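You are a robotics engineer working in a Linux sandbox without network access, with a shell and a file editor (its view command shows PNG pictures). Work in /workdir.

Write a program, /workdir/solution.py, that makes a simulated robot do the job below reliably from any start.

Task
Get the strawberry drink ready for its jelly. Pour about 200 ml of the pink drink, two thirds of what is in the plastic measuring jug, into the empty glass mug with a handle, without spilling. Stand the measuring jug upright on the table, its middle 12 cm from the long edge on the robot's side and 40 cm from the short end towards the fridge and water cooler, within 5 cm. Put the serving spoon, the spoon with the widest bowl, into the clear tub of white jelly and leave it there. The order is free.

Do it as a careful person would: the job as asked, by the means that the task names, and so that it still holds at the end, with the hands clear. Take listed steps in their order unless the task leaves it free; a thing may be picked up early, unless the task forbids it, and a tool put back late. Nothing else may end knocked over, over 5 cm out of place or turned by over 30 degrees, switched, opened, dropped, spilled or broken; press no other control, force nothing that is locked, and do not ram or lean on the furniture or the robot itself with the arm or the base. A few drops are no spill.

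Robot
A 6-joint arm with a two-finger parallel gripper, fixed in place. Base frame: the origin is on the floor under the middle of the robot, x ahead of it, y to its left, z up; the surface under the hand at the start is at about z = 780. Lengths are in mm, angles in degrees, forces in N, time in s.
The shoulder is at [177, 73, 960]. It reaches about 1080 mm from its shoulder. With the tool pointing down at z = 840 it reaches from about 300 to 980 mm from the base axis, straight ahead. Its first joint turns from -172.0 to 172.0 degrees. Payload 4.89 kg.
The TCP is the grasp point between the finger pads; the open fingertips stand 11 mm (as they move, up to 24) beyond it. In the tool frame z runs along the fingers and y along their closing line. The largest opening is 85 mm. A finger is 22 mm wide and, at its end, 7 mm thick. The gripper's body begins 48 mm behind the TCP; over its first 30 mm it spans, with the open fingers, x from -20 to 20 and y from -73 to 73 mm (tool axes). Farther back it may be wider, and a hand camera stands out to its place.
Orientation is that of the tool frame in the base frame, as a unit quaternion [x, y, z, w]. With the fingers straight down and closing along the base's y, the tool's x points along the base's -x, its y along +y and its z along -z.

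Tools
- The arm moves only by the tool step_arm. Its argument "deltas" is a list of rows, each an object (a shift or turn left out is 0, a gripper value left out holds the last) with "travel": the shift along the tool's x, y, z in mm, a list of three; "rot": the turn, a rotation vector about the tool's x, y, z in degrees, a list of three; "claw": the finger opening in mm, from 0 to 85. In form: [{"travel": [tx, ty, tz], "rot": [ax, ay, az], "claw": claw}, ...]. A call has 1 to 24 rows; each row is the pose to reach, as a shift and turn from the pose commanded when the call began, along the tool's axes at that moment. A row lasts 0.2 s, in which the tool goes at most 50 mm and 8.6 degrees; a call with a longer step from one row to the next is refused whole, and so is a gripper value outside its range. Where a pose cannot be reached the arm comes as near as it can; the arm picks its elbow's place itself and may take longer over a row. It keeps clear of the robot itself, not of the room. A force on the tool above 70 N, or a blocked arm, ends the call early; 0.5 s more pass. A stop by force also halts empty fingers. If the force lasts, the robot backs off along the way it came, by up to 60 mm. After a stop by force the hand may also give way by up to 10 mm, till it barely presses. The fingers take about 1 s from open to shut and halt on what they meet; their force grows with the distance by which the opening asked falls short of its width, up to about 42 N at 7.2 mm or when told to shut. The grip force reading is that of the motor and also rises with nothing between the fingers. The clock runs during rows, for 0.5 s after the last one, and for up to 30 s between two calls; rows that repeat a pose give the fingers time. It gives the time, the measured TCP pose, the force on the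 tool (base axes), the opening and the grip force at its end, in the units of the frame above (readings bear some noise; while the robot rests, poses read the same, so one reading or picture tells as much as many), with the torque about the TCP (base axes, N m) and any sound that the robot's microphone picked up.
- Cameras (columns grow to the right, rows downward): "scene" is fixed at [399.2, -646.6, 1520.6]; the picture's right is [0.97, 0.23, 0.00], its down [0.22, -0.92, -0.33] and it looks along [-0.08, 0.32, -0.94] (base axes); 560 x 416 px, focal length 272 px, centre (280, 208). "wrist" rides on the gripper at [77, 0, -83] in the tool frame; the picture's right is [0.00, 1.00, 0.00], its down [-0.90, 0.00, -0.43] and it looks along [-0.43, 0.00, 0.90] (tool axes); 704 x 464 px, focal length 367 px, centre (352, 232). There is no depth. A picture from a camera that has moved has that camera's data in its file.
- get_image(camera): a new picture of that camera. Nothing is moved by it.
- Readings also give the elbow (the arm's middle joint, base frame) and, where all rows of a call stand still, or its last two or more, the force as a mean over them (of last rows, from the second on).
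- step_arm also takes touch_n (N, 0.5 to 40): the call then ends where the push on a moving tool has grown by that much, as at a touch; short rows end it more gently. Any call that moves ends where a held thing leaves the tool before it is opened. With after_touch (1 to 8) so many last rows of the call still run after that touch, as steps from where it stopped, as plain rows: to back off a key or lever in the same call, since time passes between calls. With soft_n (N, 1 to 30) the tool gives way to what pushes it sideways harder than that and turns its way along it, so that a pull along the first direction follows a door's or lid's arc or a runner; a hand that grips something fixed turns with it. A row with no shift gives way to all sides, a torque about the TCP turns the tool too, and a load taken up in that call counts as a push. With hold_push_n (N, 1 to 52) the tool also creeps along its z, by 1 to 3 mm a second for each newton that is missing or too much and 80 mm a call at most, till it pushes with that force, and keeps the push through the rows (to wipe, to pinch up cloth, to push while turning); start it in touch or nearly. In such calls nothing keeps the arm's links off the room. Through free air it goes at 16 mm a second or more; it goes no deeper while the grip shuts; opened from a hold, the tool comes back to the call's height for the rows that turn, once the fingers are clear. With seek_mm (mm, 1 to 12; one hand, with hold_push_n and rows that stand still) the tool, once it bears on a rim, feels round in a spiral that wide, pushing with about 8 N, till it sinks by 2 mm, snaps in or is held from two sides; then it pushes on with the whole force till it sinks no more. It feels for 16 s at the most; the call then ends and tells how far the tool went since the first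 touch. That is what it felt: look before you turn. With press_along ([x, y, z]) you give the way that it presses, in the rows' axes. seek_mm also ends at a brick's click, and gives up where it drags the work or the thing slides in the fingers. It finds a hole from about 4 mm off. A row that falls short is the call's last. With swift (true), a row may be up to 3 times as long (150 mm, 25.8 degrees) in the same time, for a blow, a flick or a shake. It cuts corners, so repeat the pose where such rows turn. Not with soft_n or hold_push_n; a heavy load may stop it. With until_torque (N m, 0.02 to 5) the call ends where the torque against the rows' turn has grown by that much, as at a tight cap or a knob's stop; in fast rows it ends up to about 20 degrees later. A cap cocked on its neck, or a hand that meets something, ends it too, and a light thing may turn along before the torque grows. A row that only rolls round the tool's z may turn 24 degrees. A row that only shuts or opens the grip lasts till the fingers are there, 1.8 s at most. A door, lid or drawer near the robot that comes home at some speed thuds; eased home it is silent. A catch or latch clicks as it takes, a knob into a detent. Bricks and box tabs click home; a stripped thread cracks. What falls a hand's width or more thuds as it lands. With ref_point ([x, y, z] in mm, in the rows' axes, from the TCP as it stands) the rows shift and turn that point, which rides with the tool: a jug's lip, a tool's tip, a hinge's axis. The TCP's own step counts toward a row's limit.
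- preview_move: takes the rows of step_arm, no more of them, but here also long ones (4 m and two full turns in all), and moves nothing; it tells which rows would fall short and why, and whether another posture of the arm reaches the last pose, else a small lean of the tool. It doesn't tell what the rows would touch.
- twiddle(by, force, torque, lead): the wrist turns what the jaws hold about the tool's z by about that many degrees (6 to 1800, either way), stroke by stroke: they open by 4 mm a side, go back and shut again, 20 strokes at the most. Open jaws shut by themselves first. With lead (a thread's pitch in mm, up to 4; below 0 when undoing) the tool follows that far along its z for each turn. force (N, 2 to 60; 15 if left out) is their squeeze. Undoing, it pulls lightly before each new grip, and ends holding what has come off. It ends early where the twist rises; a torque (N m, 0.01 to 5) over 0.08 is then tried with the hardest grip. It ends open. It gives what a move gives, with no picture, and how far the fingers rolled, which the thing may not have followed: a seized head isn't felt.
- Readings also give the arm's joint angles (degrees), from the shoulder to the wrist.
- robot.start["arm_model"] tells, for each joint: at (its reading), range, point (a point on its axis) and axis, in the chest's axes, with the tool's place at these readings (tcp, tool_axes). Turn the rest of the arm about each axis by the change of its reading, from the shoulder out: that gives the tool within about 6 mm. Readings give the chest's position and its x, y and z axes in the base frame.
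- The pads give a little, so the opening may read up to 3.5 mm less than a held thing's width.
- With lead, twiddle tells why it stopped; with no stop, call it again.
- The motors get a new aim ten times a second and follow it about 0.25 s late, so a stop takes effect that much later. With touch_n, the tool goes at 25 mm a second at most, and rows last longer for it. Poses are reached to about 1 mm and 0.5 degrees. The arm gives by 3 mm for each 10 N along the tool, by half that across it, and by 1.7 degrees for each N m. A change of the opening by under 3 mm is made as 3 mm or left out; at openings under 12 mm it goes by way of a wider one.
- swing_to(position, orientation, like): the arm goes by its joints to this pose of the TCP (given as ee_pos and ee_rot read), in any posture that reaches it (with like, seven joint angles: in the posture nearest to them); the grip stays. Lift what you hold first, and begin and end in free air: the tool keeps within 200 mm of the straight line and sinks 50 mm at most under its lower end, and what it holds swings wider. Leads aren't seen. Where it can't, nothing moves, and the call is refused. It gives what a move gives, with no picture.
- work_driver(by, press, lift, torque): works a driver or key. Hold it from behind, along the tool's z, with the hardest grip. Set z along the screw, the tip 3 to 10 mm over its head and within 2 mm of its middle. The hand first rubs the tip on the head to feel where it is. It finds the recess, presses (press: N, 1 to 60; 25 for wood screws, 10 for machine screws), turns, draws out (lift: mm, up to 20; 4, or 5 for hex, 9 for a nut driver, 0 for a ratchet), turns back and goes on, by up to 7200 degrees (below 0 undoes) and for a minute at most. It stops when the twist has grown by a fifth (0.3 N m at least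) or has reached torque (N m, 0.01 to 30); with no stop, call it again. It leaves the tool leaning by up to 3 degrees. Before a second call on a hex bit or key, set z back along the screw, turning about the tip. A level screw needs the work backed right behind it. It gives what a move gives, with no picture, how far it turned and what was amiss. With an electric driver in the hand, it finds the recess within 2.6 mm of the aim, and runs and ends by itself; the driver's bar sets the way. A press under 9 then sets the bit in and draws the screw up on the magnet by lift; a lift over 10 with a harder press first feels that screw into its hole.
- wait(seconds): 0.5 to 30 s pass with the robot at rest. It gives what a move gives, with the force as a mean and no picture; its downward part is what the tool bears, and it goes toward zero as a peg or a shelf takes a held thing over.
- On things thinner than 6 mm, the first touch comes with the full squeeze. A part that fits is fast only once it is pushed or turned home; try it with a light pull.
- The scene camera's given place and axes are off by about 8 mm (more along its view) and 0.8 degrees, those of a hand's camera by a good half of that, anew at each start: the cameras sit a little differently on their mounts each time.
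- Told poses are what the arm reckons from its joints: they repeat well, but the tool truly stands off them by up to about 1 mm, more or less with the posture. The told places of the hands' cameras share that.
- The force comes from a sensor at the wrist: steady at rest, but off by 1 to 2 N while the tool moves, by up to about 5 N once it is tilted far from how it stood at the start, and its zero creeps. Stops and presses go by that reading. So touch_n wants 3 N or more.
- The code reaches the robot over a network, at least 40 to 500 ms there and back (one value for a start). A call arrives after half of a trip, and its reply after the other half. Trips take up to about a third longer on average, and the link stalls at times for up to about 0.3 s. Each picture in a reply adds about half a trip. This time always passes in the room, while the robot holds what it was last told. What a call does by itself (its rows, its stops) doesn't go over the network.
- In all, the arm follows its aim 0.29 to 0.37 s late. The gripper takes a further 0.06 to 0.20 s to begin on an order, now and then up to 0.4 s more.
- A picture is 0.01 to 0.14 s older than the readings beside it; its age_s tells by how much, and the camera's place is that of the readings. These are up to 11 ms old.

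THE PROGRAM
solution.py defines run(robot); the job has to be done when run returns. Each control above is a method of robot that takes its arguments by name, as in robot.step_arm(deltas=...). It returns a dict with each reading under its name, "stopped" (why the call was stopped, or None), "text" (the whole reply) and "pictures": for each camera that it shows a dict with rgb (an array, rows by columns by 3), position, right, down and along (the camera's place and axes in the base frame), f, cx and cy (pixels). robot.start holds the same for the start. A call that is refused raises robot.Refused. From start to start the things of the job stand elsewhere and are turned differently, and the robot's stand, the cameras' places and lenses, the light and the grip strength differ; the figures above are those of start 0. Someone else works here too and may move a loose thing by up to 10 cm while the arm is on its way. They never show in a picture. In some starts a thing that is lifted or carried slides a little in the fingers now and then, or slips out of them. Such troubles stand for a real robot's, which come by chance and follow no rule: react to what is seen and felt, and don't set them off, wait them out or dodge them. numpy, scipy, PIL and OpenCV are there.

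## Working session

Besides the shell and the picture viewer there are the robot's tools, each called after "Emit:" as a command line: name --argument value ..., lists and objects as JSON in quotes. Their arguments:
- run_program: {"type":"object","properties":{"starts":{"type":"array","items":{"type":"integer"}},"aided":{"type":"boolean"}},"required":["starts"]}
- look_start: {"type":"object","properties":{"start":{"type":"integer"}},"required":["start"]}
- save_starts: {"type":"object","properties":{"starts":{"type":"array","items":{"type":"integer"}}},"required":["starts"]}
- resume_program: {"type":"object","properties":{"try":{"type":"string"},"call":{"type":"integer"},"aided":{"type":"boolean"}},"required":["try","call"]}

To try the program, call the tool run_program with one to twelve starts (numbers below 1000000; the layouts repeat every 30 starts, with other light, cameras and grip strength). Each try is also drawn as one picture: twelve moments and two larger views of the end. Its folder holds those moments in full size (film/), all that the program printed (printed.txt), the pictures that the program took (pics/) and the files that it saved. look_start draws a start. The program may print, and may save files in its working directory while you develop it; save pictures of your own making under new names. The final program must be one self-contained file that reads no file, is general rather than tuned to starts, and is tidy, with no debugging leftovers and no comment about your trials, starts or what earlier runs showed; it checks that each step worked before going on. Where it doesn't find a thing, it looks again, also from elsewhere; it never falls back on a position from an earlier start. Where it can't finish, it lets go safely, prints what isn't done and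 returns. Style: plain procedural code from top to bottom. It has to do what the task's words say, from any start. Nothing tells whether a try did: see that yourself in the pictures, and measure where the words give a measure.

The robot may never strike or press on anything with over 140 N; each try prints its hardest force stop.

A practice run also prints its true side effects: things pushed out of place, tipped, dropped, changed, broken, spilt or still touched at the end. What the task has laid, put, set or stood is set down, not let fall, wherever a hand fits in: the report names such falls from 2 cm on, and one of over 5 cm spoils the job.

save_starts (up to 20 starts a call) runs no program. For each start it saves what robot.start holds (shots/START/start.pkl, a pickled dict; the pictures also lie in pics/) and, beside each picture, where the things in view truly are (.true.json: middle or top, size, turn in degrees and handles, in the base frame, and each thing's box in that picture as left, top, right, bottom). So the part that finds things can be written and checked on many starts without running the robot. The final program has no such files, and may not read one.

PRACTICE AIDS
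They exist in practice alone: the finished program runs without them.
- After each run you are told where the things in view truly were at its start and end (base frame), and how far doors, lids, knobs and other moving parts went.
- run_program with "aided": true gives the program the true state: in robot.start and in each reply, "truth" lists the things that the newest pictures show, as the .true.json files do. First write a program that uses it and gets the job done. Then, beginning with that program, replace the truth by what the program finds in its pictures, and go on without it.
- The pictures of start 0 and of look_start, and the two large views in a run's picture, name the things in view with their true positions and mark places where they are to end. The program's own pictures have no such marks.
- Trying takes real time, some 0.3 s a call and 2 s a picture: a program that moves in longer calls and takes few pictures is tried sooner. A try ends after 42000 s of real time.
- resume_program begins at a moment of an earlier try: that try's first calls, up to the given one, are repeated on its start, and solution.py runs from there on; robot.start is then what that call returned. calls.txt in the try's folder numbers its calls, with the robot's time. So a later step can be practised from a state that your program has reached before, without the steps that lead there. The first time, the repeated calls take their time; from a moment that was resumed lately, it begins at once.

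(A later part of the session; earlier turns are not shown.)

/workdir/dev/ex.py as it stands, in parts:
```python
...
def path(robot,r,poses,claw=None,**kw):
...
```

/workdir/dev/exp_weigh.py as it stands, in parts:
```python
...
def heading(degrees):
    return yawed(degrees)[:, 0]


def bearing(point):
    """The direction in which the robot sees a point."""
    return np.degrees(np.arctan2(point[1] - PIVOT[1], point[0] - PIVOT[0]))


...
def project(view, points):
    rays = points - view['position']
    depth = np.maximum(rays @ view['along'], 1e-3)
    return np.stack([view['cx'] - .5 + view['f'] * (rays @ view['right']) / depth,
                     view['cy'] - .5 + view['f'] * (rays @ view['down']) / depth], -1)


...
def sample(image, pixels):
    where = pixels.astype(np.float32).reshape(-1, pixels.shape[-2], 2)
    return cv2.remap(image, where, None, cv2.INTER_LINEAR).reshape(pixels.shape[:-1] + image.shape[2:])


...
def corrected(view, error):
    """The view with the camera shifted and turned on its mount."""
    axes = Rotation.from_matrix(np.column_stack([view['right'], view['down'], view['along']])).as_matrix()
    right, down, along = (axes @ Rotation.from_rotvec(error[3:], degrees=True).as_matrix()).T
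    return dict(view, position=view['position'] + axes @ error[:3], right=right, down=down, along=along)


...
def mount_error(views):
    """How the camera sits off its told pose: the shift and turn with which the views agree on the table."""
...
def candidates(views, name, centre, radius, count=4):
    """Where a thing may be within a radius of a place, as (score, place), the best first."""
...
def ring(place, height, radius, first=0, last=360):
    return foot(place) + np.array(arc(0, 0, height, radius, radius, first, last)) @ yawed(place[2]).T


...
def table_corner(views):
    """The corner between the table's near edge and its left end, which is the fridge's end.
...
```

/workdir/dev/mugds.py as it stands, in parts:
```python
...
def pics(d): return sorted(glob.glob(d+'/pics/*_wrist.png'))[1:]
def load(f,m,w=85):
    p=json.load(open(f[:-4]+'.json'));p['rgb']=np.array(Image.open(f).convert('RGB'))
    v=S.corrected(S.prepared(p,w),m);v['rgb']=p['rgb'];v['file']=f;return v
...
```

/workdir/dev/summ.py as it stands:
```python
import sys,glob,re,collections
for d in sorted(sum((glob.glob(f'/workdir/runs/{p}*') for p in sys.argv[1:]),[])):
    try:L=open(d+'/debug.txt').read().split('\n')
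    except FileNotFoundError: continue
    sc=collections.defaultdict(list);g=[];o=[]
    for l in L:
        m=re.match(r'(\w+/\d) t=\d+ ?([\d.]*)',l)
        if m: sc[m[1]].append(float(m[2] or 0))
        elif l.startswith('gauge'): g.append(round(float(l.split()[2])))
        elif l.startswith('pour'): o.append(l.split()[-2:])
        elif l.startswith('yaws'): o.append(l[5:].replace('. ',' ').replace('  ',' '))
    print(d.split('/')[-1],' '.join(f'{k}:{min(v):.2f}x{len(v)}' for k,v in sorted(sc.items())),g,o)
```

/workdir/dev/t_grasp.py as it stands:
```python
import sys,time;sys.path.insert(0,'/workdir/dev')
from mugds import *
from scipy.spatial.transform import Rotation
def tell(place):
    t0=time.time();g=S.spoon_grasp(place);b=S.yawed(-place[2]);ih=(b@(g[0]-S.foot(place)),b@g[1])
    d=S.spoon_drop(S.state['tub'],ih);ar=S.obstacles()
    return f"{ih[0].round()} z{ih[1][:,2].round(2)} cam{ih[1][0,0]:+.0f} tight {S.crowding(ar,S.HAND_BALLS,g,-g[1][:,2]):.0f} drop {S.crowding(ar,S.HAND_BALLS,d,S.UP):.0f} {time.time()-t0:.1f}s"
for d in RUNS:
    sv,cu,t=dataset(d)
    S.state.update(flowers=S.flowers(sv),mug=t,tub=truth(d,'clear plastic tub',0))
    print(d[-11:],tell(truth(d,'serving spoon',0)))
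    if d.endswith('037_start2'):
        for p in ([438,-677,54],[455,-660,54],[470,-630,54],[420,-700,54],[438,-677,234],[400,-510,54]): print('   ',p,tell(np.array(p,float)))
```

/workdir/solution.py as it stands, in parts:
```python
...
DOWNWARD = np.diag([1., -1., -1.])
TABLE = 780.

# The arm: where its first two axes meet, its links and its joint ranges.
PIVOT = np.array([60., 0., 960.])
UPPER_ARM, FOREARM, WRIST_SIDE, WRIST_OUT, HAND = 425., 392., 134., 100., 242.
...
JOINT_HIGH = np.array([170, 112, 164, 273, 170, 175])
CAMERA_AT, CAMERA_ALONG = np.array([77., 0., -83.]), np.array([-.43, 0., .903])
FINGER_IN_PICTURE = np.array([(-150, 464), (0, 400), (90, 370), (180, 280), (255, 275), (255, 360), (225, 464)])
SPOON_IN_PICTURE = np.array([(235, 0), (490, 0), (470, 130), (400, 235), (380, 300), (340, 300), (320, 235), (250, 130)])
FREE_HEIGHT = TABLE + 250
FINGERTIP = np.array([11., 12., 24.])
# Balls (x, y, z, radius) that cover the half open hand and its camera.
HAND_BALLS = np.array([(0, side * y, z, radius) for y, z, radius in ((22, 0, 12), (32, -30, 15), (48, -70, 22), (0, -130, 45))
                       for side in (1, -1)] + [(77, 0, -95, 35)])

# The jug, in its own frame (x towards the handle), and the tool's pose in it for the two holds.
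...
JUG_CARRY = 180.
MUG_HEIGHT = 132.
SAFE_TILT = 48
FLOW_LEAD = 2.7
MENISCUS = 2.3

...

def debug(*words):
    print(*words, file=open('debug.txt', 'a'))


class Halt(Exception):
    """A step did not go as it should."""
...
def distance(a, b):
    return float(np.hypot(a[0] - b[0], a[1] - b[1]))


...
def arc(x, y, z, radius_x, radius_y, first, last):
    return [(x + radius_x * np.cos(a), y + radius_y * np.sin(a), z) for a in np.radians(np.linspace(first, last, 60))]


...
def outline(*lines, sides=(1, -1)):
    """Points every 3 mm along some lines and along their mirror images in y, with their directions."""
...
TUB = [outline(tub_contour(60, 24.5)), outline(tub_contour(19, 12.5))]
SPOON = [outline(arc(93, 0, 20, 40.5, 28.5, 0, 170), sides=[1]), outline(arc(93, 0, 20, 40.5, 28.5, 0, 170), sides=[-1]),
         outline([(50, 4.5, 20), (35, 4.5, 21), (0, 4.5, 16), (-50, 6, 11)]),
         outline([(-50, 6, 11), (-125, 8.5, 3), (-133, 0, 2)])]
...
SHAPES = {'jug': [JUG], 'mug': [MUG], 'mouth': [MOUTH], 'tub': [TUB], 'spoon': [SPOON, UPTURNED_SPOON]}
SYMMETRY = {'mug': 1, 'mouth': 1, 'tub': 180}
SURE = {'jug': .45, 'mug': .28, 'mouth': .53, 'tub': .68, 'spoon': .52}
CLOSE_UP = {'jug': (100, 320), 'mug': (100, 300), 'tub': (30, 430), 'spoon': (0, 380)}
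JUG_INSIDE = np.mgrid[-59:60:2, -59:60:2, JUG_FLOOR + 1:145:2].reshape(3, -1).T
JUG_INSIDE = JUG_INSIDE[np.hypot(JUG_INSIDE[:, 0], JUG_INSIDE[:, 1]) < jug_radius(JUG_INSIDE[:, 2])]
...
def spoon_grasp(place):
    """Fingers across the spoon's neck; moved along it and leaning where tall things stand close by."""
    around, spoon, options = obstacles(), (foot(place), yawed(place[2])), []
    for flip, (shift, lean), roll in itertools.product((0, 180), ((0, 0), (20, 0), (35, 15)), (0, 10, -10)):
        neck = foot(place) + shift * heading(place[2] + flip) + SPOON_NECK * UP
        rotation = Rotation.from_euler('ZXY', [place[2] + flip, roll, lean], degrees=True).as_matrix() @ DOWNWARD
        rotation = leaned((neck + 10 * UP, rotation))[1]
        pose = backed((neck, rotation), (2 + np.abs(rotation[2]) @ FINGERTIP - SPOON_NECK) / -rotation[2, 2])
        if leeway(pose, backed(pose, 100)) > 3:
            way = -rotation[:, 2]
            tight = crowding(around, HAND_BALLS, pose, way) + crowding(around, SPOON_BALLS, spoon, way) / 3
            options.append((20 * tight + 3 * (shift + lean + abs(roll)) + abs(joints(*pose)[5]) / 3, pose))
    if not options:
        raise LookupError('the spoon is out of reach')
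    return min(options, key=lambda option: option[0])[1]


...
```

Emit:
run_program --starts '[62,92,63,64,65,66,67,68,69,74]'

```text
start 62: the program ran to its end; ended at 290 s after 125 calls; force stops 0; side effects: none; picture: runs/055_start62/film.png
truly, at the start (base frame, mm): measuring jug middle [719.0, -114.0, 852.0], turned 51.0 degrees; glass mug middle [410.0, -359.0, 846.0], turned 44.0 degrees; serving spoon middle [440.0, -608.0, 791.0], turned 55.0 degrees; clear plastic tub middle [715.0, -612.0, 812.0], turned 38.0 degrees
truly, at the end (base frame, mm): measuring jug middle [685.0, -188.0, 852.0], turned -150.0 degrees; glass mug middle [410.0, -359.0, 846.0], turned 44.0 degrees; serving spoon middle [676.0, -618.0, 831.0], turned 39.0 degrees; clear plastic tub middle [715.0, -612.0, 812.0], turned 38.0 degrees

start 92: the program ran to its end; ended at 259 s after 125 calls; force stops 0; side effects: none; picture: runs/055_start92/film.png
truly, at the start (base frame, mm): measuring jug middle [719.0, -115.0, 852.0], turned 51.0 degrees; glass mug middle [409.0, -359.0, 846.0], turned 44.0 degrees; table front strip top [442.0, -442.0, 780.0], turned -135.0 degrees; serving spoon middle [440.0, -608.0, 791.0], turned 55.0 degrees; clear plastic tub middle [715.0, -612.0, 812.0], turned 38.0 degrees
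truly, at the end (base frame, mm): measuring jug middle [682.0, -188.0, 852.0], turned -149.0 degrees; glass mug middle [409.0, -359.0, 846.0], turned 44.0 degrees; table front strip top [442.0, -442.0, 780.0], turned -135.0 degrees; serving spoon middle [677.0, -618.0, 832.0], turned 39.0 degrees; clear plastic tub middle [715.0, -612.0, 812.0], turned 38.0 degrees
truly, parts that move: golden syrup bottle flip lid turns from 0 (shut) to 150 (open) degrees: -0 at the start, -0 to -0 on the way, -0 at the end

start 63: the program ran to its end; ended at 261 s after 130 calls; force stops 0; side effects: none; picture: runs/055_start63/film.png
truly, at the start (base frame, mm): measuring jug middle [663.0, -115.0, 852.0], turned -70.0 degrees; glass mug middle [399.0, -482.0, 846.0], turned -173.0 degrees; table front strip top [371.0, -442.0, 780.0], turned -135.0 degrees; serving spoon middle [151.0, -632.0, 791.0], turned -136.0 degrees; clear plastic tub middle [626.0, -604.0, 812.0], turned 149.0 degrees
truly, at the end (base frame, mm): measuring jug middle [616.0, -188.0, 852.0], turned -167.0 degrees; glass mug middle [399.0, -482.0, 846.0], turned -173.0 degrees; table front strip top [371.0, -442.0, 780.0], turned -135.0 degrees; serving spoon middle [677.0, -626.0, 833.0], turned 149.0 degrees; clear plastic tub middle [626.0, -604.0, 812.0], turned 149.0 degrees; artificial flower bunch middle [425.0, -768.0, 877.0], turned -135.0 degrees; coconut jelly middle [626.0, -603.0, 790.0]; woven flower basket middle [440.0, -772.0, 826.0], turned -135.0 degrees

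start 64: the program ran to its end; ended at 284 s after 130 calls; force stops 0; side effects: none; picture: runs/055_start64/film.png
truly, at the start (base frame, mm): measuring jug middle [698.0, -282.0, 852.0], turned 44.0 degrees; glass mug middle [480.0, -394.0, 846.0], turned 57.0 degrees; table front strip top [442.0, -442.0, 780.0], turned -135.0 degrees; serving spoon middle [248.0, -578.0, 791.0], turned -124.0 degrees; clear plastic tub middle [778.0, -545.0, 812.0], turned 30.0 degrees
truly, at the end (base frame, mm): measuring jug middle [687.0, -189.0, 852.0], turned -150.0 degrees; glass mug middle [480.0, -394.0, 846.0], turned 57.0 degrees; table front strip top [442.0, -442.0, 780.0], turned -135.0 degrees; serving spoon middle [721.0, -557.0, 833.0], turned 30.0 degrees; clear plastic tub middle [778.0, -545.0, 812.0], turned 30.0 degrees; artificial flower bunch middle [496.0, -768.0, 877.0], turned -135.0 degrees

start 65: the program ran to its end; ended at 271 s after 125 calls; force stops 0; side effects: none; picture: runs/055_start65/film.png
truly, at the start (base frame, mm): measuring jug middle [670.0, -297.0, 852.0], turned -90.0 degrees; glass mug middle [435.0, -395.0, 846.0], turned 146.0 degrees; table front strip top [371.0, -442.0, 780.0], turned -135.0 degrees; serving spoon middle [45.0, -778.0, 791.0], turned 5.0 degrees; clear plastic tub middle [631.0, -637.0, 812.0], turned -59.0 degrees
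truly, at the end (base frame, mm): measuring jug middle [611.0, -190.0, 852.0], turned -150.0 degrees; glass mug middle [435.0, -395.0, 846.0], turned 146.0 degrees; table front strip top [371.0, -442.0, 780.0], turned -135.0 degrees; serving spoon middle [642.0, -669.0, 831.0], turned 122.0 degrees; clear plastic tub middle [631.0, -637.0, 812.0], turned -59.0 degrees; coconut jelly middle [630.0, -637.0, 790.0]; artificial flower bunch middle [425.0, -768.0, 877.0], turned -135.0 degrees
truly, parts that move: golden syrup bottle flip lid turns from 0 (shut) to 150 (open) degrees: -0 at the start, -0 to -0 on the way, -0 at the end; dial turns from 0 (shut) to 355 (open) degrees: 0 at the start, 0 to 0 on the way, 0 at the end

start 66: the program ran to its end; ended at 324 s after 169 calls; force stops 0; side effects: none; picture: runs/055_start66/film.png
truly, at the start (base frame, mm): measuring jug middle [674.0, -240.0, 852.0], turned -170.0 degrees; glass mug middle [500.0, -423.0, 846.0], turned -122.0 degrees; table front strip top [407.0, -477.0, 780.0], turned -135.0 degrees; serving spoon middle [64.0, -774.0, 791.0], turned -155.0 degrees; clear plastic tub middle [599.0, -646.0, 812.0], turned -35.0 degrees
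truly, at the end (base frame, mm): measuring jug middle [652.0, -216.0, 852.0], turned 135.0 degrees; glass mug middle [500.0, -423.0, 846.0], turned -122.0 degrees; table front strip top [407.0, -477.0, 780.0], turned -135.0 degrees; serving spoon middle [574.0, -623.0, 831.0], turned -35.0 degrees; clear plastic tub middle [599.0, -646.0, 812.0], turned -35.0 degrees; coconut jelly middle [598.0, -647.0, 790.0]
truly, parts that move: dial turns from 0 (shut) to 355 (open) degrees: 0 at the start, 0 to 0 on the way, 0 at the end
put_spoon_in_tub: the fingers do not hold the spoon

start 67: the program ran to its end; ended at 257 s after 125 calls; force stops 0; side effects: none; picture: runs/055_start67/film.png
truly, at the start (base frame, mm): measuring jug middle [655.0, -146.0, 852.0], turned 20.0 degrees; glass mug middle [382.0, -485.0, 846.0], turned -64.0 degrees; table front strip top [407.0, -477.0, 780.0], turned -135.0 degrees; serving spoon middle [69.0, -825.0, 791.0], turned 5.0 degrees; clear plastic tub middle [703.0, -603.0, 812.0], turned -68.0 degrees
truly, at the end (base frame, mm): measuring jug middle [648.0, -225.0, 852.0], turned -150.0 degrees; glass mug middle [382.0, -485.0, 846.0], turned -64.0 degrees; serving spoon middle [705.0, -637.0, 831.0], turned 112.0 degrees; clear plastic tub middle [703.0, -603.0, 812.0], turned -68.0 degrees; artificial flower bunch middle [461.0, -803.0, 877.0], turned -135.0 degrees
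truly, parts that move: dial turns from 0 (shut) to 355 (open) degrees: 0 at the start, 0 to 0 on the way, 0 at the end; golden syrup bottle flip lid turns from 0 (shut) to 150 (open) degrees: -0 at the start, -0 to -0 on the way, -0 at the end

start 68: the program ran to its end; ended at 253 s after 125 calls; force stops 0; side effects: none; picture: runs/055_start68/film.png
truly, at the start (base frame, mm): measuring jug middle [651.0, -293.0, 852.0], turned 27.0 degrees; glass mug middle [502.0, -394.0, 846.0], turned -61.0 degrees; table front strip top [442.0, -442.0, 780.0], turned -135.0 degrees; serving spoon middle [112.0, -679.0, 791.0], turned -119.0 degrees; clear plastic tub middle [814.0, -632.0, 812.0], turned 45.0 degrees
truly, at the end (base frame, mm): measuring jug middle [690.0, -189.0, 852.0], turned -152.0 degrees; glass mug middle [502.0, -394.0, 846.0], turned -61.0 degrees; table front strip top [442.0, -442.0, 780.0], turned -135.0 degrees; serving spoon middle [827.0, -598.0, 831.0], turned -131.0 degrees; clear plastic tub middle [814.0, -632.0, 812.0], turned 45.0 degrees
truly, parts that move: golden syrup bottle flip lid turns from 0 (shut) to 150 (open) degrees: -0 at the start, -0 to -0 on the way, -0 at the end; dial turns from 0 (shut) to 355 (open) degrees: 0 at the start, 0 to 0 on the way, 0 at the end

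start 69: the program ran to its end; ended at 333 s after 167 calls; force stops 0; side effects: none; picture: runs/055_start69/film.png
truly, at the start (base frame, mm): measuring jug middle [629.0, -171.0, 852.0], turned -13.0 degrees; glass mug middle [412.0, -508.0, 846.0], turned -126.0 degrees; table front strip top [371.0, -442.0, 780.0], turned -135.0 degrees; serving spoon middle [103.0, -798.0, 791.0], turned 62.0 degrees; clear plastic tub middle [634.0, -620.0, 812.0], turned 96.0 degrees
truly, at the end (base frame, mm): measuring jug middle [617.0, -187.0, 852.0], turned -152.0 degrees; glass mug middle [412.0, -508.0, 846.0], turned -126.0 degrees; table front strip top [371.0, -442.0, 780.0], turned -135.0 degrees; serving spoon middle [625.0, -654.0, 831.0], turned 95.0 degrees; clear plastic tub middle [634.0, -620.0, 812.0], turned 96.0 degrees; artificial flower bunch middle [425.0, -768.0, 877.0], turned -135.0 degrees; coconut jelly middle [635.0, -620.0, 790.0]; woven flower basket middle [440.0, -772.0, 826.0], turned -135.0 degrees
truly, parts that move: dial turns from 0 (shut) to 355 (open) degrees: 0 at the start, 0 to 0 on the way, 0 at the end; golden syrup bottle flip lid turns from 0 (shut) to 150 (open) degrees: -0 at the start, -0 to -0 on the way, -0 at the end
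put_spoon_in_tub: stopped in row 6: the held thing left the tool; the commanded pose is now the measured one
put_spoon_in_tub: the hand met something beside its grasp

start 74: the program ran to its end; ended at 338 s after 164 calls; force stops 0; side effects: none; picture: runs/055_start74/film.png
truly, at the start (base frame, mm): measuring jug middle [689.0, -117.0, 852.0], turned 19.0 degrees; glass mug middle [457.0, -514.0, 846.0], turned -62.0 degrees; table front strip top [407.0, -477.0, 780.0], turned -135.0 degrees; serving spoon middle [305.0, -630.0, 791.0], turned 162.0 degrees; clear plastic tub middle [723.0, -536.0, 812.0], turned 43.0 degrees
truly, at the end (base frame, mm): measuring jug middle [659.0, -218.0, 852.0], turned -162.0 degrees; glass mug middle [457.0, -514.0, 846.0], turned -62.0 degrees; table front strip top [407.0, -477.0, 780.0], turned -135.0 degrees; serving spoon middle [732.0, -494.0, 831.0], turned -153.0 degrees; clear plastic tub middle [723.0, -536.0, 812.0], turned 43.0 degrees; artificial flower bunch middle [461.0, -803.0, 877.0], turned -135.0 degrees; coconut jelly middle [723.0, -537.0, 790.0]; woven flower basket middle [476.0, -807.0, 826.0], turned -135.0 degrees
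truly, parts that move: golden syrup bottle flip lid turns from 0 (shut) to 150 (open) degrees: -0 at the start, -0 to -0 on the way, -0 at the end
put_spoon_in_tub: the fingers do not hold the spoon
```

```bash
cd /workdir; python3 dev/summ.py 055 | sed 's/\[ *90 95 100 105 110 115 120 125 130 135 140.\]/all/'; grep -E "TROUBLE" runs/055_*/debug.txt | cut -c1-120; grep -h take runs/055_*/debug.txt | cut -d' ' -f2 | tr '\n' ' '
```

```text
055_start62 jug/1:0.56x5 jug/2:0.68x3 mouth/1:0.75x1 mug/2:0.48x2 spoon/1:0.70x1 spoon/2:0.75x1 tub/1:0.80x1 tub/2:0.82x2 [297, 90] ['[105 110 115 120 125 130 135 140.]', ['9.5', '29.4']]
055_start63 jug/1:0.49x5 jug/2:0.64x3 mouth/1:0.76x1 mug/2:0.45x2 spoon/1:0.66x2 spoon/2:0.67x1 tub/1:0.83x1 tub/2:0.79x2 [295, 82] ['all', ['9.6', '43.7']]
055_start64 jug/1:0.45x5 jug/2:0.61x3 mouth/1:0.73x1 mug/2:0.38x2 spoon/1:0.64x2 spoon/2:0.67x1 tub/1:0.77x1 tub/2:0.79x2 [304, 100] ['all', ['10.5', '35.8']]
055_start65 jug/1:0.47x5 jug/2:0.62x3 mouth/1:0.68x1 mug/2:0.36x2 spoon/1:0.63x1 spoon/2:0.63x1 tub/1:0.81x1 tub/2:0.80x2 [301, 96] ['all', ['10.8', '24.2']]
055_start66 jug/1:0.49x6 jug/2:0.71x4 mouth/1:0.78x1 mug/2:0.45x3 spoon/1:0.76x2 spoon/2:0.71x3 tub/1:0.82x1 tub/2:0.79x3 [299, 82] ['all', ['9.6', '32.4']]
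055_start67 jug/1:0.48x5 jug/2:0.67x3 mouth/1:0.70x1 mug/2:0.42x2 spoon/1:0.66x1 spoon/2:0.67x1 tub/1:0.79x1 tub/2:0.82x2 [301, 108] ['all', ['10.3', '43.4']]
055_start68 jug/1:0.46x5 jug/2:0.63x3 mouth/1:0.73x1 mug/2:0.49x2 spoon/1:0.72x1 spoon/2:0.69x1 tub/1:0.76x1 tub/2:0.80x2 [299, 96] ['all', ['10.8', '20.5']]
055_start69 jug/1:0.52x5 jug/2:0.62x3 mouth/1:0.80x1 mug/2:0.50x2 spoon/1:0.60x3 spoon/2:0.64x4 tub/1:0.78x1 tub/2:0.80x4 [299, 90] ['all', ['9.4', '43.8']]
055_start74 jug/1:0.48x5 jug/2:0.65x3 mouth/1:0.76x1 mug/2:0.38x2 spoon/1:0.54x2 spoon/2:0.48x3 tub/1:0.77x1 tub/2:0.79x3 [304, 84] ['all', ['9.7', '33.9']]
055_start92 jug/1:0.48x5 jug/2:0.64x3 mouth/1:0.65x1 mug/2:0.42x2 spoon/1:0.62x1 spoon/2:0.74x1 tub/1:0.76x1 tub/2:0.79x2 [297, 94] ['[105 110 115 120 125 130 135 140.]', ['10.9', '34.0']]
runs/055_start66/debug.txt:TROUBLE 75.7 the fingers do not hold the spoon
runs/055_start69/debug.txt:TROUBLE 78.5 stopped in row 6: the held thing left the tool; the commanded pose is now the me
runs/055_start69/debug.txt:TROUBLE 112.8 the hand met something beside its grasp
runs/055_start74/debug.txt:TROUBLE 72.9 the fingers do not hold the spoon
10.8 20.9 10.8 8.8 21.2 10.4 8.9 20.8 10.5 10.8 20.8 10.8 16.3 10.3 20.9 10.3 20.9 10.8 20.9 10.3 10.8 20.9 10.8 10.8 45.5 10.8 20.6 10.8 0.0 10.5 20.8 10.7 10.9 20.7 10.9 
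```

```bash
cd /workdir; grep -E "spoon|take|TROUB|jug/|gauge" runs/055_start74/debug.txt; echo; grep -E "spoon|take|TROUB" runs/055_start69/debug.txt; echo; grep -E "jug/|gauge|take" runs/055_start63/debug.txt; ls runs/055_start74/pics | grep png | tr '\n' ' '
```

```text
survey spoon 0.62 [ 305. -628.  163.]
spoon/2 t=60 0.72@306,-628,162 0.23
spoon/1 t=65 0.72@305,-628,162 0.22
take 0.0 [-0.4 -0.1  0.2] [0.3, 0.4, 0.3]
TROUBLE 72.9 the fingers do not hold the spoon
spoon/2 t=94 0.48@262,-707,171 0.29
survey spoon 0.61 [ 259. -706.  170.]
spoon/2 t=139 0.66@258,-707,170 0.31
spoon/1 t=148 0.54@257,-707,170 0.33
take 10.5 [ 0.1 -0.3  0.7] [-0.1, 0.1, 0.8]
jug/2 t=192 0.65@676,-121,20 0.17
jug/1 t=202 0.75@676,-121,19 0.14
take 20.8 [ 0.1  0.4 -0.3] [-0.1, 0.2, 1.3]
jug/2 t=237 0.74@674,-206,-149 0.20
jug/1 t=253 0.58@673,-206,-150 0.30
gauge 40.45 303.60383713749695
jug/1 t=259 0.49@671,-208,-145
jug/1 t=260 0.48@671,-207,-146
take 10.7 [ 0.1 -0.   0.7] [-0.5, 0.6, 4.5]
jug/1 t=320 0.59@675,-211,-163 0.24
gauge 13.7 84.23796289846611
jug/2 t=334 0.72@675,-211,-163 0.18

survey spoon 0.56 [ 104. -797.   61.]
spoon/2 t=60 0.73@104,-798,62
spoon/1 t=68 0.66@104,-799,62 0.20
take 10.8 [-0.  -0.2  0.3] [0.3, 0.1, 0.0]
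TROUBLE 78.5 stopped in row 6: the held thing left the tool; the commanded pose is now the measured one
spoon/2 t=101 0.71@99,-809,62
spoon/1 t=107 0.65@99,-810,62 0.20
take 45.5 [-0.6  0.1 11.1] [-0.1, 0.9, 1.2]
TROUBLE 112.8 the hand met something beside its grasp
spoon/2 t=136 0.66@64,-852,62 0.19
spoon/2 t=142 0.64@64,-852,62
spoon/1 t=149 0.60@62,-854,63 0.20
take 10.8 [ 0.2 -0.7  0. ] [-0.1, 0.0, 0.8]
take 20.6 [ 0.2  0.2 -0.1] [0.1, 0.8, 1.3]
take 10.8 [-0.1 -0.2  0.2] [0.9, -0.4, -0.5]

take 8.8 [-0.2  0.3 -0.5] [0.6, -0.1, 0.2]
jug/2 t=125 0.64@660,-99,-70 0.20
jug/1 t=133 0.69@658,-99,-70 0.19
take 21.2 [-0.5  0.5  0. ] [1.0, -0.8, -0.4]
jug/2 t=162 0.74@632,-176,-150 0.19
jug/1 t=178 0.57@631,-178,-150 0.19
gauge 39.45 295.17474282405414
jug/1 t=183 0.49@632,-179,-145
jug/1 t=185 0.50@630,-181,-149
take 10.4 [ 0.8  0.4 -0.7] [-0.1, -1.9, 0.0]
jug/1 t=244 0.49@631,-183,-176 0.17
gauge 13.45 82.24714225686091
jug/2 t=257 0.71@632,-183,-168 0.21
000_scene.png 000_wrist.png 002_wrist.png 005_wrist.png 007_wrist.png 010_wrist.png 012_wrist.png 015_wrist.png 017_wrist.png 020_wrist.png 022_wrist.png 025_wrist.png 027_wrist.png 030_wrist.png 032_wrist.png 037_wrist.png 047_wrist.png 050_wrist.png 052_wrist.png 055_wrist.png 057_wrist.png 060_wrist.png 062_wrist.png 065_wrist.png 067_wrist.png 070_wrist.png 072_wrist.png 075_wrist.png 077_wrist.png 082_wrist.png 088_wrist.png 099_wrist.png 101_wrist.png 104_wrist.png 106_wrist.png 111_wrist.png 128_wrist.png 131_wrist.png 133_wrist.png 135_wrist.png 140_wrist.png 154_wrist.png 156_wrist.png 163_wrist.png 184_wrist.png 190_wrist.png 192_wrist.png 194_wrist.png 
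```

```bash
cd /workdir; python3 - <<'E'
import re
s=open('dev/solution_v6.py').read()
def rep(a,b):
    global s
    assert s.count(a)==1,a
    s=s.replace(a,b)
rep('''def debug(*words):
    print(*words, file=open('debug.txt', 'a'))


''','')
s=re.sub(r'^ *debug\(.*\n','',s,flags=re.M)
rep('''HAND_BALLS = np.array([(0, side * y, z, radius) for y, z, radius in ((22, 0, 12), (32, -30, 15), (48, -70, 22), (0, -130, 45))
                       for side in (1, -1)] + [(77, 0, -95, 35)])
''','''HAND_BALLS = np.array([(0, 22, 0, 12), (0, -22, 0, 12), (0, 32, -30, 15), (0, -32, -30, 15), (0, 48, -70, 22),
                       (0, -48, -70, 22), (0, 0, -130, 45), (77, 0, -95, 35)])
''')
rep('''SPOON_IN_PICTURE = np.array([(235, 0), (490, 0), (470, 130), (400, 235), (380, 300), (340, 300), (320, 235), (250, 130)])
''','''SPOON_IN_PICTURE = np.array([(235, 0), (490, 0), (470, 130), (400, 235), (380, 300), (340, 300), (320, 235),
                             (250, 130)])
''')
rep('''SPOON = [outline(arc(93, 0, 20, 40.5, 28.5, 0, 170), sides=[1]), outline(arc(93, 0, 20, 40.5, 28.5, 0, 170), sides=[-1]),
''','''SPOON = [*(outline(arc(93, 0, 20, 40.5, 28.5, 0, 170), sides=[side]) for side in (1, -1)),
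''')
rep('''JUG_INSIDE = np.mgrid''','''
# The jug's inside, as cells of 2 mm.
JUG_INSIDE = np.mgrid''')
rep('''SYMMETRY = {'mug': 1''','''
# The turn after which a thing looks the same, the match that counts as seen, and a close look's height and distance.
SYMMETRY = {'mug': 1''')
rep('''# The arm: where its first two axes meet, its links and its joint ranges.
''','''FREE_HEIGHT = TABLE + 250

# The arm: where its first two axes meet, its links and its joint ranges.
''')
rep("TABLE = 780.\n\nFREE","TABLE = 780.\nFREE")
rep('''CAMERA_AT, CAMERA_ALONG =''','''
# The hand: its camera, what hides parts of the picture, and the corner of a shut finger.
CAMERA_AT, CAMERA_ALONG =''')
rep("FREE_HEIGHT = TABLE + 250\nFINGERTIP","FINGERTIP")
rep('''MUG_HEIGHT = 132.
SAFE_TILT''','''MUG_HEIGHT = 132.

# The pour: a tilt at which nothing runs yet, the extra tilt that keeps it running, and the drink's creep up the wall.
SAFE_TILT''')
rep('''    """Fingers across the spoon's neck; moved along it and leaning where tall things stand close by."""''',
    '''    """Fingers across the spoon's neck; shifted along it and leaning where tall things stand close by."""''')
open('solution.py','w').write(s)
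E
awk 'length>120{print FILENAME": "FNR": "length}' solution.py; grep -n debug solution.py; python3 -m pyflakes solution.py 2>/dev/null; python3 - <<'E'
import re,ast
s=open('/workdir/solution.py').read();t=ast.parse(s)
names=[n.name for n in t.body if isinstance(n,(ast.FunctionDef,ast.ClassDef))]+[x.id for n in t.body if isinstance(n,ast.Assign) for g in n.targets for x in ast.walk(g) if isinstance(x,ast.Name)]
print([n for n in names if len(re.findall(r'\b'+n+r'\b',s))<2])
E
sed -n 1,70p solution.py; python3 dev/t_grasp.py | grep '^ '; cp solution.py dev/solution_v7.py
```

```text
[]
"""Put the serving spoon into the jelly, pour the drink into the mug and stand the jug at its place.

Everything is found in the hand camera's pictures by its outline. A place is (x, y, yaw) on the
table, a pose is (position, rotation matrix) of the tool. Units are mm, degrees and ml.
"""
import itertools

import cv2
import numpy as np
from scipy.fft import fft2, ifft2
from scipy.optimize import least_squares, minimize
from scipy.spatial import KDTree
from scipy.spatial.transform import Rotation

UP = np.array([0., 0., 1.])
DOWNWARD = np.diag([1., -1., -1.])
TABLE = 780.
FREE_HEIGHT = TABLE + 250

# The arm: where its first two axes meet, its links and its joint ranges.
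PIVOT = np.array([60., 0., 960.])
UPPER_ARM, FOREARM, WRIST_SIDE, WRIST_OUT, HAND = 425., 392., 134., 100., 242.
JOINT_LOW = np.array([-170, -95, 2, -66, -170, -175])
JOINT_HIGH = np.array([170, 112, 164, 273, 170, 175])

# The hand: its camera, what hides parts of the picture, and the corner of a shut finger.
CAMERA_AT, CAMERA_ALONG = np.array([77., 0., -83.]), np.array([-.43, 0., .903])
FINGER_IN_PICTURE = np.array([(-150, 464), (0, 400), (90, 370), (180, 280), (255, 275), (255, 360), (225, 464)])
SPOON_IN_PICTURE = np.array([(235, 0), (490, 0), (470, 130), (400, 235), (380, 300), (340, 300), (320, 235),
                             (250, 130)])
FINGERTIP = np.array([11., 12., 24.])
# Balls (x, y, z, radius) that cover the half open hand and its camera.
HAND_BALLS = np.array([(0, 22, 0, 12), (0, -22, 0, 12), (0, 32, -30, 15), (0, -32, -30, 15), (0, 48, -70, 22),
                       (0, -48, -70, 22), (0, 0, -130, 45), (77, 0, -95, 35)])

# The jug, in its own frame (x towards the handle), and the tool's pose in it for the two holds.
# From above the fingers take the handle whichever way it points; that serves to shift the jug just off the table.
# From the side one finger passes through the handle, which then cannot slip out; that serves to carry and pour.
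FROM_ABOVE = np.array([72.5, 0., 102.]), Rotation.from_euler('y', 15, degrees=True).as_matrix() @ DOWNWARD
FROM_SIDE = np.array([98.5, 0., 109.]), np.array([[0., 1., 0.], [0., 0., 1.], [1., 0., 0.]])
JUG_LIP = np.array([-70., 0., 145.])
JUG_FLOOR = 3.
JUG_CARRY = 180.
MUG_HEIGHT = 132.

# The pour: a tilt at which nothing runs yet, the extra tilt that keeps it running, and the drink's creep up the wall.
SAFE_TILT = 48
FLOW_LEAD = 2.7
MENISCUS = 2.3

# The spoon, in its own frame (x towards the bowl), and how it leans from the jelly onto the tub's rim.
SPOON_NECK = 16.
SPOON_BALLS = np.array([(-125, 0, 5, 10), (-85, 0, 8, 10), (-45, 0, 11, 10), (93, 0, 10, 30)])
SPOON_BOWL = np.array([93., 0., 0.])
SPOON_SLOPE = 12.5
BOWL_IN_TUB = np.array([55., 0., 20.])

# The job.
POUR_ML, POUR_SHARE, POUR_TOLERANCE = 200., 2 / 3, 30.
FROM_LONG_EDGE, FROM_SHORT_END, PLACE_TOLERANCE = 120., 400., 50.

state = {}


class Halt(Exception):
    """A step did not go as it should."""


# ---------------------------------------------------------------- geometry

    [438, -677, 54] [39.  2. 30.] z[-0.26 -0.17 -0.95] cam+1 tight 16 drop 6 0.0s
    [455, -660, 54] [39.  2. 30.] z[-0.26 -0.17 -0.95] cam+1 tight 0 drop 6 0.0s
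    [470, -630, 54] [20.  2. 28.] z[-0.   -0.17 -0.98] cam+1 tight 0 drop 0 0.0s
    [420, -700, 54] [-39.   2.  30.] z[ 0.26 -0.17 -0.95] cam-1 tight 97 drop 0 0.0s
    [438, -677, 234] [-39.  -2.  30.] z[ 0.26  0.17 -0.95] cam-1 tight 16 drop 0 0.0s
    [400, -510, 54] [-20.  -2.  28.] z[-0.    0.17 -0.98] cam-1 tight 0 drop 0 0.0s
```

Emit:
run_program --starts '[20,21,22,23,24,25,26,27,28,29]'

```text
start 20: the program ran to its end; ended at 325 s after 147 calls; force stops 0; side effects: none; picture: runs/056_start20/film.png
truly, at the start (base frame, mm): measuring jug middle [606.0, -217.0, 852.0], turned -38.0 degrees; glass mug middle [418.0, -497.0, 846.0], turned 156.0 degrees; serving spoon middle [55.0, -785.0, 791.0], turned -101.0 degrees; clear plastic tub middle [629.0, -644.0, 812.0], turned 179.0 degrees
truly, at the end (base frame, mm): measuring jug middle [652.0, -217.0, 852.0], turned -151.0 degrees; glass mug middle [418.0, -497.0, 846.0], turned 156.0 degrees; table front strip top [407.0, -477.0, 780.0], turned -135.0 degrees; serving spoon middle [599.0, -628.0, 831.0], turned 0.0 degrees; clear plastic tub middle [629.0, -644.0, 812.0], turned 179.0 degrees; artificial flower bunch middle [461.0, -803.0, 877.0], turned -135.0 degrees; coconut jelly middle [630.0, -643.0, 790.0]; woven flower basket middle [476.0, -807.0, 826.0], turned -135.0 degrees
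truly, parts that move: dial turns from 0 (shut) to 355 (open) degrees: 0 at the start, 0 to 0 on the way, 0 at the end; golden syrup bottle flip lid turns from 0 (shut) to 150 (open) degrees: -0 at the start, -0 to -0 on the way, -0 at the end
put_spoon_in_tub: the fingers do not hold the spoon

start 21: the program ran to its end; ended at 456 s after 179 calls; force stops 0; side effects: none; picture: runs/056_start21/film.png
truly, at the start (base frame, mm): measuring jug middle [665.0, -227.0, 852.0], turned -110.0 degrees; glass mug middle [360.0, -457.0, 846.0], turned -107.0 degrees; table front strip top [371.0, -442.0, 780.0], turned -135.0 degrees; serving spoon middle [32.0, -835.0, 791.0], turned -108.0 degrees; clear plastic tub middle [598.0, -561.0, 812.0], turned 101.0 degrees
truly, at the end (base frame, mm): measuring jug middle [616.0, -193.0, 852.0], turned -152.0 degrees; glass mug middle [360.0, -457.0, 846.0], turned -107.0 degrees; serving spoon middle [32.0, -835.0, 791.0], turned -108.0 degrees; clear plastic tub middle [598.0, -561.0, 812.0], turned 101.0 degrees; coconut jelly middle [599.0, -561.0, 790.0]; artificial flower bunch middle [425.0, -768.0, 877.0], turned -135.0 degrees
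truly, parts that move: golden syrup bottle flip lid turns from 0 (shut) to 150 (open) degrees: -0 at the start, -0 to -0 on the way, -0 at the end
put_spoon_in_tub: the spoon was not found
Not done: the serving spoon was not seen in the tub.

start 22: the program ran to its end; ended at 373 s after 146 calls; force stops 0; side effects: none; picture: runs/056_start22/film.png
truly, at the start (base frame, mm): measuring jug middle [612.0, -239.0, 852.0], turned -119.0 degrees; glass mug middle [439.0, -492.0, 846.0], turned -103.0 degrees; table front strip top [407.0, -477.0, 780.0], turned -135.0 degrees; serving spoon middle [236.0, -619.0, 791.0], turned 39.0 degrees; clear plastic tub middle [680.0, -581.0, 812.0], turned 156.0 degrees
truly, at the end (base frame, mm): measuring jug middle [654.0, -226.0, 852.0], turned -149.0 degrees; glass mug middle [439.0, -492.0, 846.0], turned -103.0 degrees; table front strip top [407.0, -477.0, 780.0], turned -135.0 degrees; serving spoon middle [718.0, -589.0, 832.0], turned 153.0 degrees; clear plastic tub middle [680.0, -581.0, 812.0], turned 156.0 degrees; coconut jelly middle [681.0, -580.0, 790.0]; artificial flower bunch middle [461.0, -803.0, 877.0], turned -135.0 degrees
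truly, parts that move: golden syrup bottle flip lid turns from 0 (shut) to 150 (open) degrees: -0 at the start, -0 to -0 on the way, -0 at the end
put_spoon_in_tub: the hand met something beside its grasp

start 23: the program ran to its end; ended at 366 s after 147 calls; force stops 0; side effects: none; picture: runs/056_start23/film.png
truly, at the start (base frame, mm): measuring jug middle [679.0, -202.0, 852.0], turned -55.0 degrees; glass mug middle [365.0, -459.0, 846.0], turned 73.0 degrees; table front strip top [407.0, -477.0, 780.0], turned -135.0 degrees; serving spoon middle [142.0, -800.0, 791.0], turned -157.0 degrees; clear plastic tub middle [606.0, -574.0, 812.0], turned 85.0 degrees
truly, at the end (base frame, mm): measuring jug middle [650.0, -229.0, 852.0], turned -151.0 degrees; glass mug middle [365.0, -459.0, 846.0], turned 73.0 degrees; serving spoon middle [592.0, -541.0, 831.0], turned -95.0 degrees; clear plastic tub middle [606.0, -574.0, 812.0], turned 85.0 degrees; coconut jelly middle [607.0, -575.0, 790.0]; artificial flower bunch middle [461.0, -803.0, 877.0], turned -135.0 degrees
truly, parts that move: dial turns from 0 (shut) to 355 (open) degrees: 0 at the start, 0 to 0 on the way, 0 at the end
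put_spoon_in_tub: the fingers do not hold the spoon

start 24: the program ran to its end; ended at 501 s after 202 calls; force stops 0; side effects: none; picture: runs/056_start24/film.png
truly, at the start (base frame, mm): measuring jug middle [620.0, -356.0, 852.0], turned 95.0 degrees; glass mug middle [351.0, -572.0, 846.0], turned 170.0 degrees; table front strip top [371.0, -513.0, 780.0], turned -135.0 degrees; serving spoon middle [-36.0, -820.0, 791.0], turned 25.0 degrees; clear plastic tub middle [712.0, -626.0, 812.0], turned -149.0 degrees
truly, at the end (base frame, mm): measuring jug middle [615.0, -261.0, 852.0], turned -151.0 degrees; glass mug middle [351.0, -572.0, 846.0], turned 170.0 degrees; table front strip top [371.0, -513.0, 780.0], turned -135.0 degrees; serving spoon middle [-36.0, -820.0, 791.0], turned 25.0 degrees; clear plastic tub middle [712.0, -626.0, 812.0], turned -149.0 degrees; artificial flower bunch middle [425.0, -839.0, 877.0], turned -135.0 degrees; woven flower basket middle [440.0, -843.0, 826.0], turned -135.0 degrees
truly, parts that move: golden syrup bottle flip lid turns from 0 (shut) to 150 (open) degrees: -0 at the start, -0 to -0 on the way, -0 at the end
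put_spoon_in_tub: the spoon was not found
Not done: the serving spoon was not seen in the tub.
serve_drink: stopped in row 19: the held thing left the tool; the commanded pose is now the measured one

start 25: the program ran to its end; ended at 254 s after 124 calls; force stops 0; side effects: none; picture: runs/056_start25/film.png
truly, at the start (base frame, mm): measuring jug middle [672.0, -255.0, 852.0], turned 138.0 degrees; glass mug middle [290.0, -426.0, 846.0], turned -159.0 degrees; table front strip top [371.0, -442.0, 780.0], turned -135.0 degrees; serving spoon middle [233.0, -701.0, 791.0], turned -134.0 degrees; clear plastic tub middle [634.0, -550.0, 812.0], turned 171.0 degrees
truly, at the end (base frame, mm): measuring jug middle [615.0, -192.0, 852.0], turned -150.0 degrees; glass mug middle [290.0, -426.0, 846.0], turned -159.0 degrees; table front strip top [371.0, -442.0, 780.0], turned -135.0 degrees; serving spoon middle [601.0, -536.0, 831.0], turned -8.0 degrees; clear plastic tub middle [634.0, -550.0, 812.0], turned 171.0 degrees
truly, parts that move: dial turns from 0 (shut) to 355 (open) degrees: 0 at the start, 0 to 0 on the way, 0 at the end

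start 26: the program ran to its end; ended at 267 s after 125 calls; force stops 0; side effects: none; picture: runs/056_start26/film.png
truly, at the start (base frame, mm): measuring jug middle [743.0, -140.0, 852.0], turned -38.0 degrees; glass mug middle [442.0, -518.0, 846.0], turned -156.0 degrees; table front strip top [477.0, -477.0, 780.0], turned -135.0 degrees; serving spoon middle [117.0, -793.0, 791.0], turned 35.0 degrees; clear plastic tub middle [805.0, -489.0, 812.0], turned 51.0 degrees
truly, at the end (base frame, mm): measuring jug middle [719.0, -222.0, 852.0], turned -156.0 degrees; glass mug middle [442.0, -518.0, 846.0], turned -156.0 degrees; table front strip top [477.0, -477.0, 780.0], turned -135.0 degrees; serving spoon middle [768.0, -502.0, 831.0], turned 51.0 degrees; clear plastic tub middle [805.0, -489.0, 812.0], turned 51.0 degrees; artificial flower bunch middle [531.0, -803.0, 877.0], turned -135.0 degrees; woven flower basket middle [547.0, -807.0, 826.0], turned -135.0 degrees
truly, parts that move: dial turns from 0 (shut) to 355 (open) degrees: 0 at the start, 0 to 0 on the way, 0 at the end

start 27: the program ran to its end; ended at 276 s after 124 calls; force stops 0; side effects: none; picture: runs/056_start27/film.png
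truly, at the start (base frame, mm): measuring jug middle [551.0, -194.0, 852.0], turned 176.0 degrees; glass mug middle [493.0, -385.0, 846.0], turned 134.0 degrees; table front strip top [371.0, -442.0, 780.0], turned -135.0 degrees; serving spoon middle [232.0, -614.0, 791.0], turned 159.0 degrees; clear plastic tub middle [662.0, -494.0, 812.0], turned 58.0 degrees
truly, at the end (base frame, mm): measuring jug middle [632.0, -178.0, 852.0], turned -152.0 degrees; glass mug middle [493.0, -385.0, 846.0], turned 134.0 degrees; table front strip top [371.0, -442.0, 780.0], turned -135.0 degrees; serving spoon middle [627.0, -511.0, 831.0], turned 58.0 degrees; clear plastic tub middle [662.0, -494.0, 812.0], turned 58.0 degrees; coconut jelly middle [663.0, -495.0, 790.0]; artificial flower bunch middle [425.0, -768.0, 877.0], turned -135.0 degrees
truly, parts that move: golden syrup bottle flip lid turns from 0 (shut) to 150 (open) degrees: -0 at the start, -0 to -0 on the way, -0 at the end

start 28: the program ran to its end; ended at 420 s after 182 calls; force stops 0; side effects: none; picture: runs/056_start28/film.png
truly, at the start (base frame, mm): measuring jug middle [615.0, -468.0, 852.0], turned -115.0 degrees; glass mug middle [352.0, -548.0, 846.0], turned 162.0 degrees; table front strip top [407.0, -548.0, 780.0], turned -135.0 degrees; serving spoon middle [16.0, -853.0, 791.0], turned -108.0 degrees; clear plastic tub middle [687.0, -723.0, 812.0], turned 46.0 degrees
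truly, at the end (base frame, mm): measuring jug middle [647.0, -294.0, 852.0], turned -151.0 degrees; glass mug middle [352.0, -548.0, 846.0], turned 162.0 degrees; serving spoon middle [16.0, -853.0, 791.0], turned -108.0 degrees; clear plastic tub middle [687.0, -723.0, 812.0], turned 46.0 degrees; artificial flower bunch middle [461.0, -874.0, 877.0], turned -135.0 degrees
truly, parts that move: golden syrup bottle flip lid turns from 0 (shut) to 150 (open) degrees: -0 at the start, -0 to -0 on the way, -0 at the end
put_spoon_in_tub: the spoon was not found
Not done: the serving spoon was not seen in the tub.

start 29: the program ran to its end; ended at 403 s after 173 calls; force stops 0; side effects: none; picture: runs/056_start29/film.png
truly, at the start (base frame, mm): measuring jug middle [535.0, -205.0, 852.0], turned -41.0 degrees; glass mug middle [383.0, -334.0, 846.0], turned -30.0 degrees; table front strip top [336.0, -477.0, 780.0], turned -135.0 degrees; serving spoon middle [10.0, -815.0, 791.0], turned 81.0 degrees; clear plastic tub middle [615.0, -538.0, 812.0], turned 54.0 degrees
truly, at the end (base frame, mm): measuring jug middle [591.0, -208.0, 852.0], turned -169.0 degrees; glass mug middle [383.0, -334.0, 846.0], turned -30.0 degrees; table front strip top [336.0, -477.0, 780.0], turned -135.0 degrees; serving spoon middle [10.0, -815.0, 791.0], turned 81.0 degrees; clear plastic tub middle [615.0, -538.0, 812.0], turned 54.0 degrees
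put_spoon_in_tub: the spoon was not found
Not done: the serving spoon was not seen in the tub.
```

```bash
cd /workdir; cat > dev/t_far.py <<'E'
import sys,time;sys.path.insert(0,'/workdir/dev')
from mugds import *
ims=[]
for s,t in ((21,(32,-835)),(24,(-36,-820)),(28,(16,-853)),(29,(10,-815))):
    d=f'/workdir/runs/056_start{s}';P=pics(d)
    if not os.path.exists(d+'/m.npy'):
        V=[load(p,np.zeros(6)) for p in P[:7]];m=np.zeros(6)
        for _ in range(2):
            e=S.mount_error(V);m=m+e;V=[S.corrected(v,e) for v in V]
        np.save(d+'/m.npy',m)
    V=[load(p,np.load(d+'/m.npy')) for p in P[:7]]
    middle=np.r_[(S.PIVOT+600*S.heading(-45))[:2],0]
    for r in (600,800):
        t0=time.time();f=S.candidates(V,'spoon',middle,r,6)[:4]
        print(s,r,[(round(a,2),p.round().tolist()) for a,p in f],round(time.time()-t0,1))
    seen=[round(float(S.sample(v['free'],S.project(v,S.ring(np.r_[t,0],10,100))).mean()),1) for v in V];print('  seen',seen,S.table_corner(V)[0].round())
    o=np.argsort([S.bearing(v['position']) for v in V])
    ims+= [cv2.resize(V[k]['rgb'][...,::-1],None,fx=.65,fy=.65) for k in o[:2]]
cv2.imwrite('/workdir/view/a.png',np.vstack([np.hstack(ims[:4]),np.hstack(ims[4:])]))
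E
python3 dev/t_far.py
```

```text
21 600 [(np.float64(0.34), [924.0, -136.0, 35.0]), (np.float64(0.32), [1067.0, -474.0, 56.0]), (np.float64(0.32), [925.0, -105.0, 51.0]), (np.float64(0.31), [859.0, -265.0, 51.0])] 8.5
21 800 [(np.float64(0.56), [30.0, -837.0, 253.0]), (np.float64(0.32), [1067.0, -474.0, 56.0]), (np.float64(0.32), [519.0, -1094.0, 10.0]), (np.float64(0.31), [868.0, -184.0, 236.0])] 13.8
  seen [1.0, 1.0, 0.4, 0.0, 0.0, 0.0, 0.0] [821. 182. 780.]
24 600 [(np.float64(0.38), [694.0, -536.0, 43.0]), (np.float64(0.37), [811.0, -756.0, 229.0]), (np.float64(0.35), [808.0, -808.0, 36.0]), (np.float64(0.34), [660.0, -577.0, 26.0])] 7.9
24 800 [(np.float64(0.5), [-35.0, -820.0, 25.0]), (np.float64(0.46), [537.0, -1197.0, 26.0]), (np.float64(0.44), [524.0, -1168.0, 24.0]), (np.float64(0.38), [694.0, -536.0, 43.0])] 12.2
  seen [1.0, 1.0, 0.6, 0.0, 0.0, 0.0, 0.0] [821. 113. 780.]
28 600 [(np.float64(0.39), [642.0, -659.0, 227.0]), (np.float64(0.35), [570.0, -729.0, 227.0]), (np.float64(0.34), [804.0, -858.0, 46.0]), (np.float64(0.33), [29.0, -819.0, 59.0])] 8.3
28 800 [(np.float64(0.54), [13.0, -855.0, 252.0]), (np.float64(0.36), [1099.0, -587.0, 55.0]), (np.float64(0.35), [25.0, -827.0, 60.0]), (np.float64(0.34), [804.0, -858.0, 46.0])] 14.0
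  seen [1.0, 1.0, 0.4, 0.0, 0.0, 0.0, 0.0] [852.  80. 780.]
29 600 [(np.float64(0.38), [731.0, -578.0, 222.0]), (np.float64(0.31), [889.0, -172.0, 34.0]), (np.float64(0.29), [551.0, -490.0, 230.0]), (np.float64(0.27), [989.0, -121.0, 292.0])] 8.5
29 800 [(np.float64(0.56), [9.0, -812.0, 81.0]), (np.float64(0.38), [731.0, -578.0, 222.0]), (np.float64(0.32), [481.0, -1124.0, 21.0]), (np.float64(0.31), [889.0, -172.0, 34.0])] 14.2
  seen [1.0, 1.0, 0.4, 0.0, 0.0, 0.0, 0.0] [786. 145. 780.]
```

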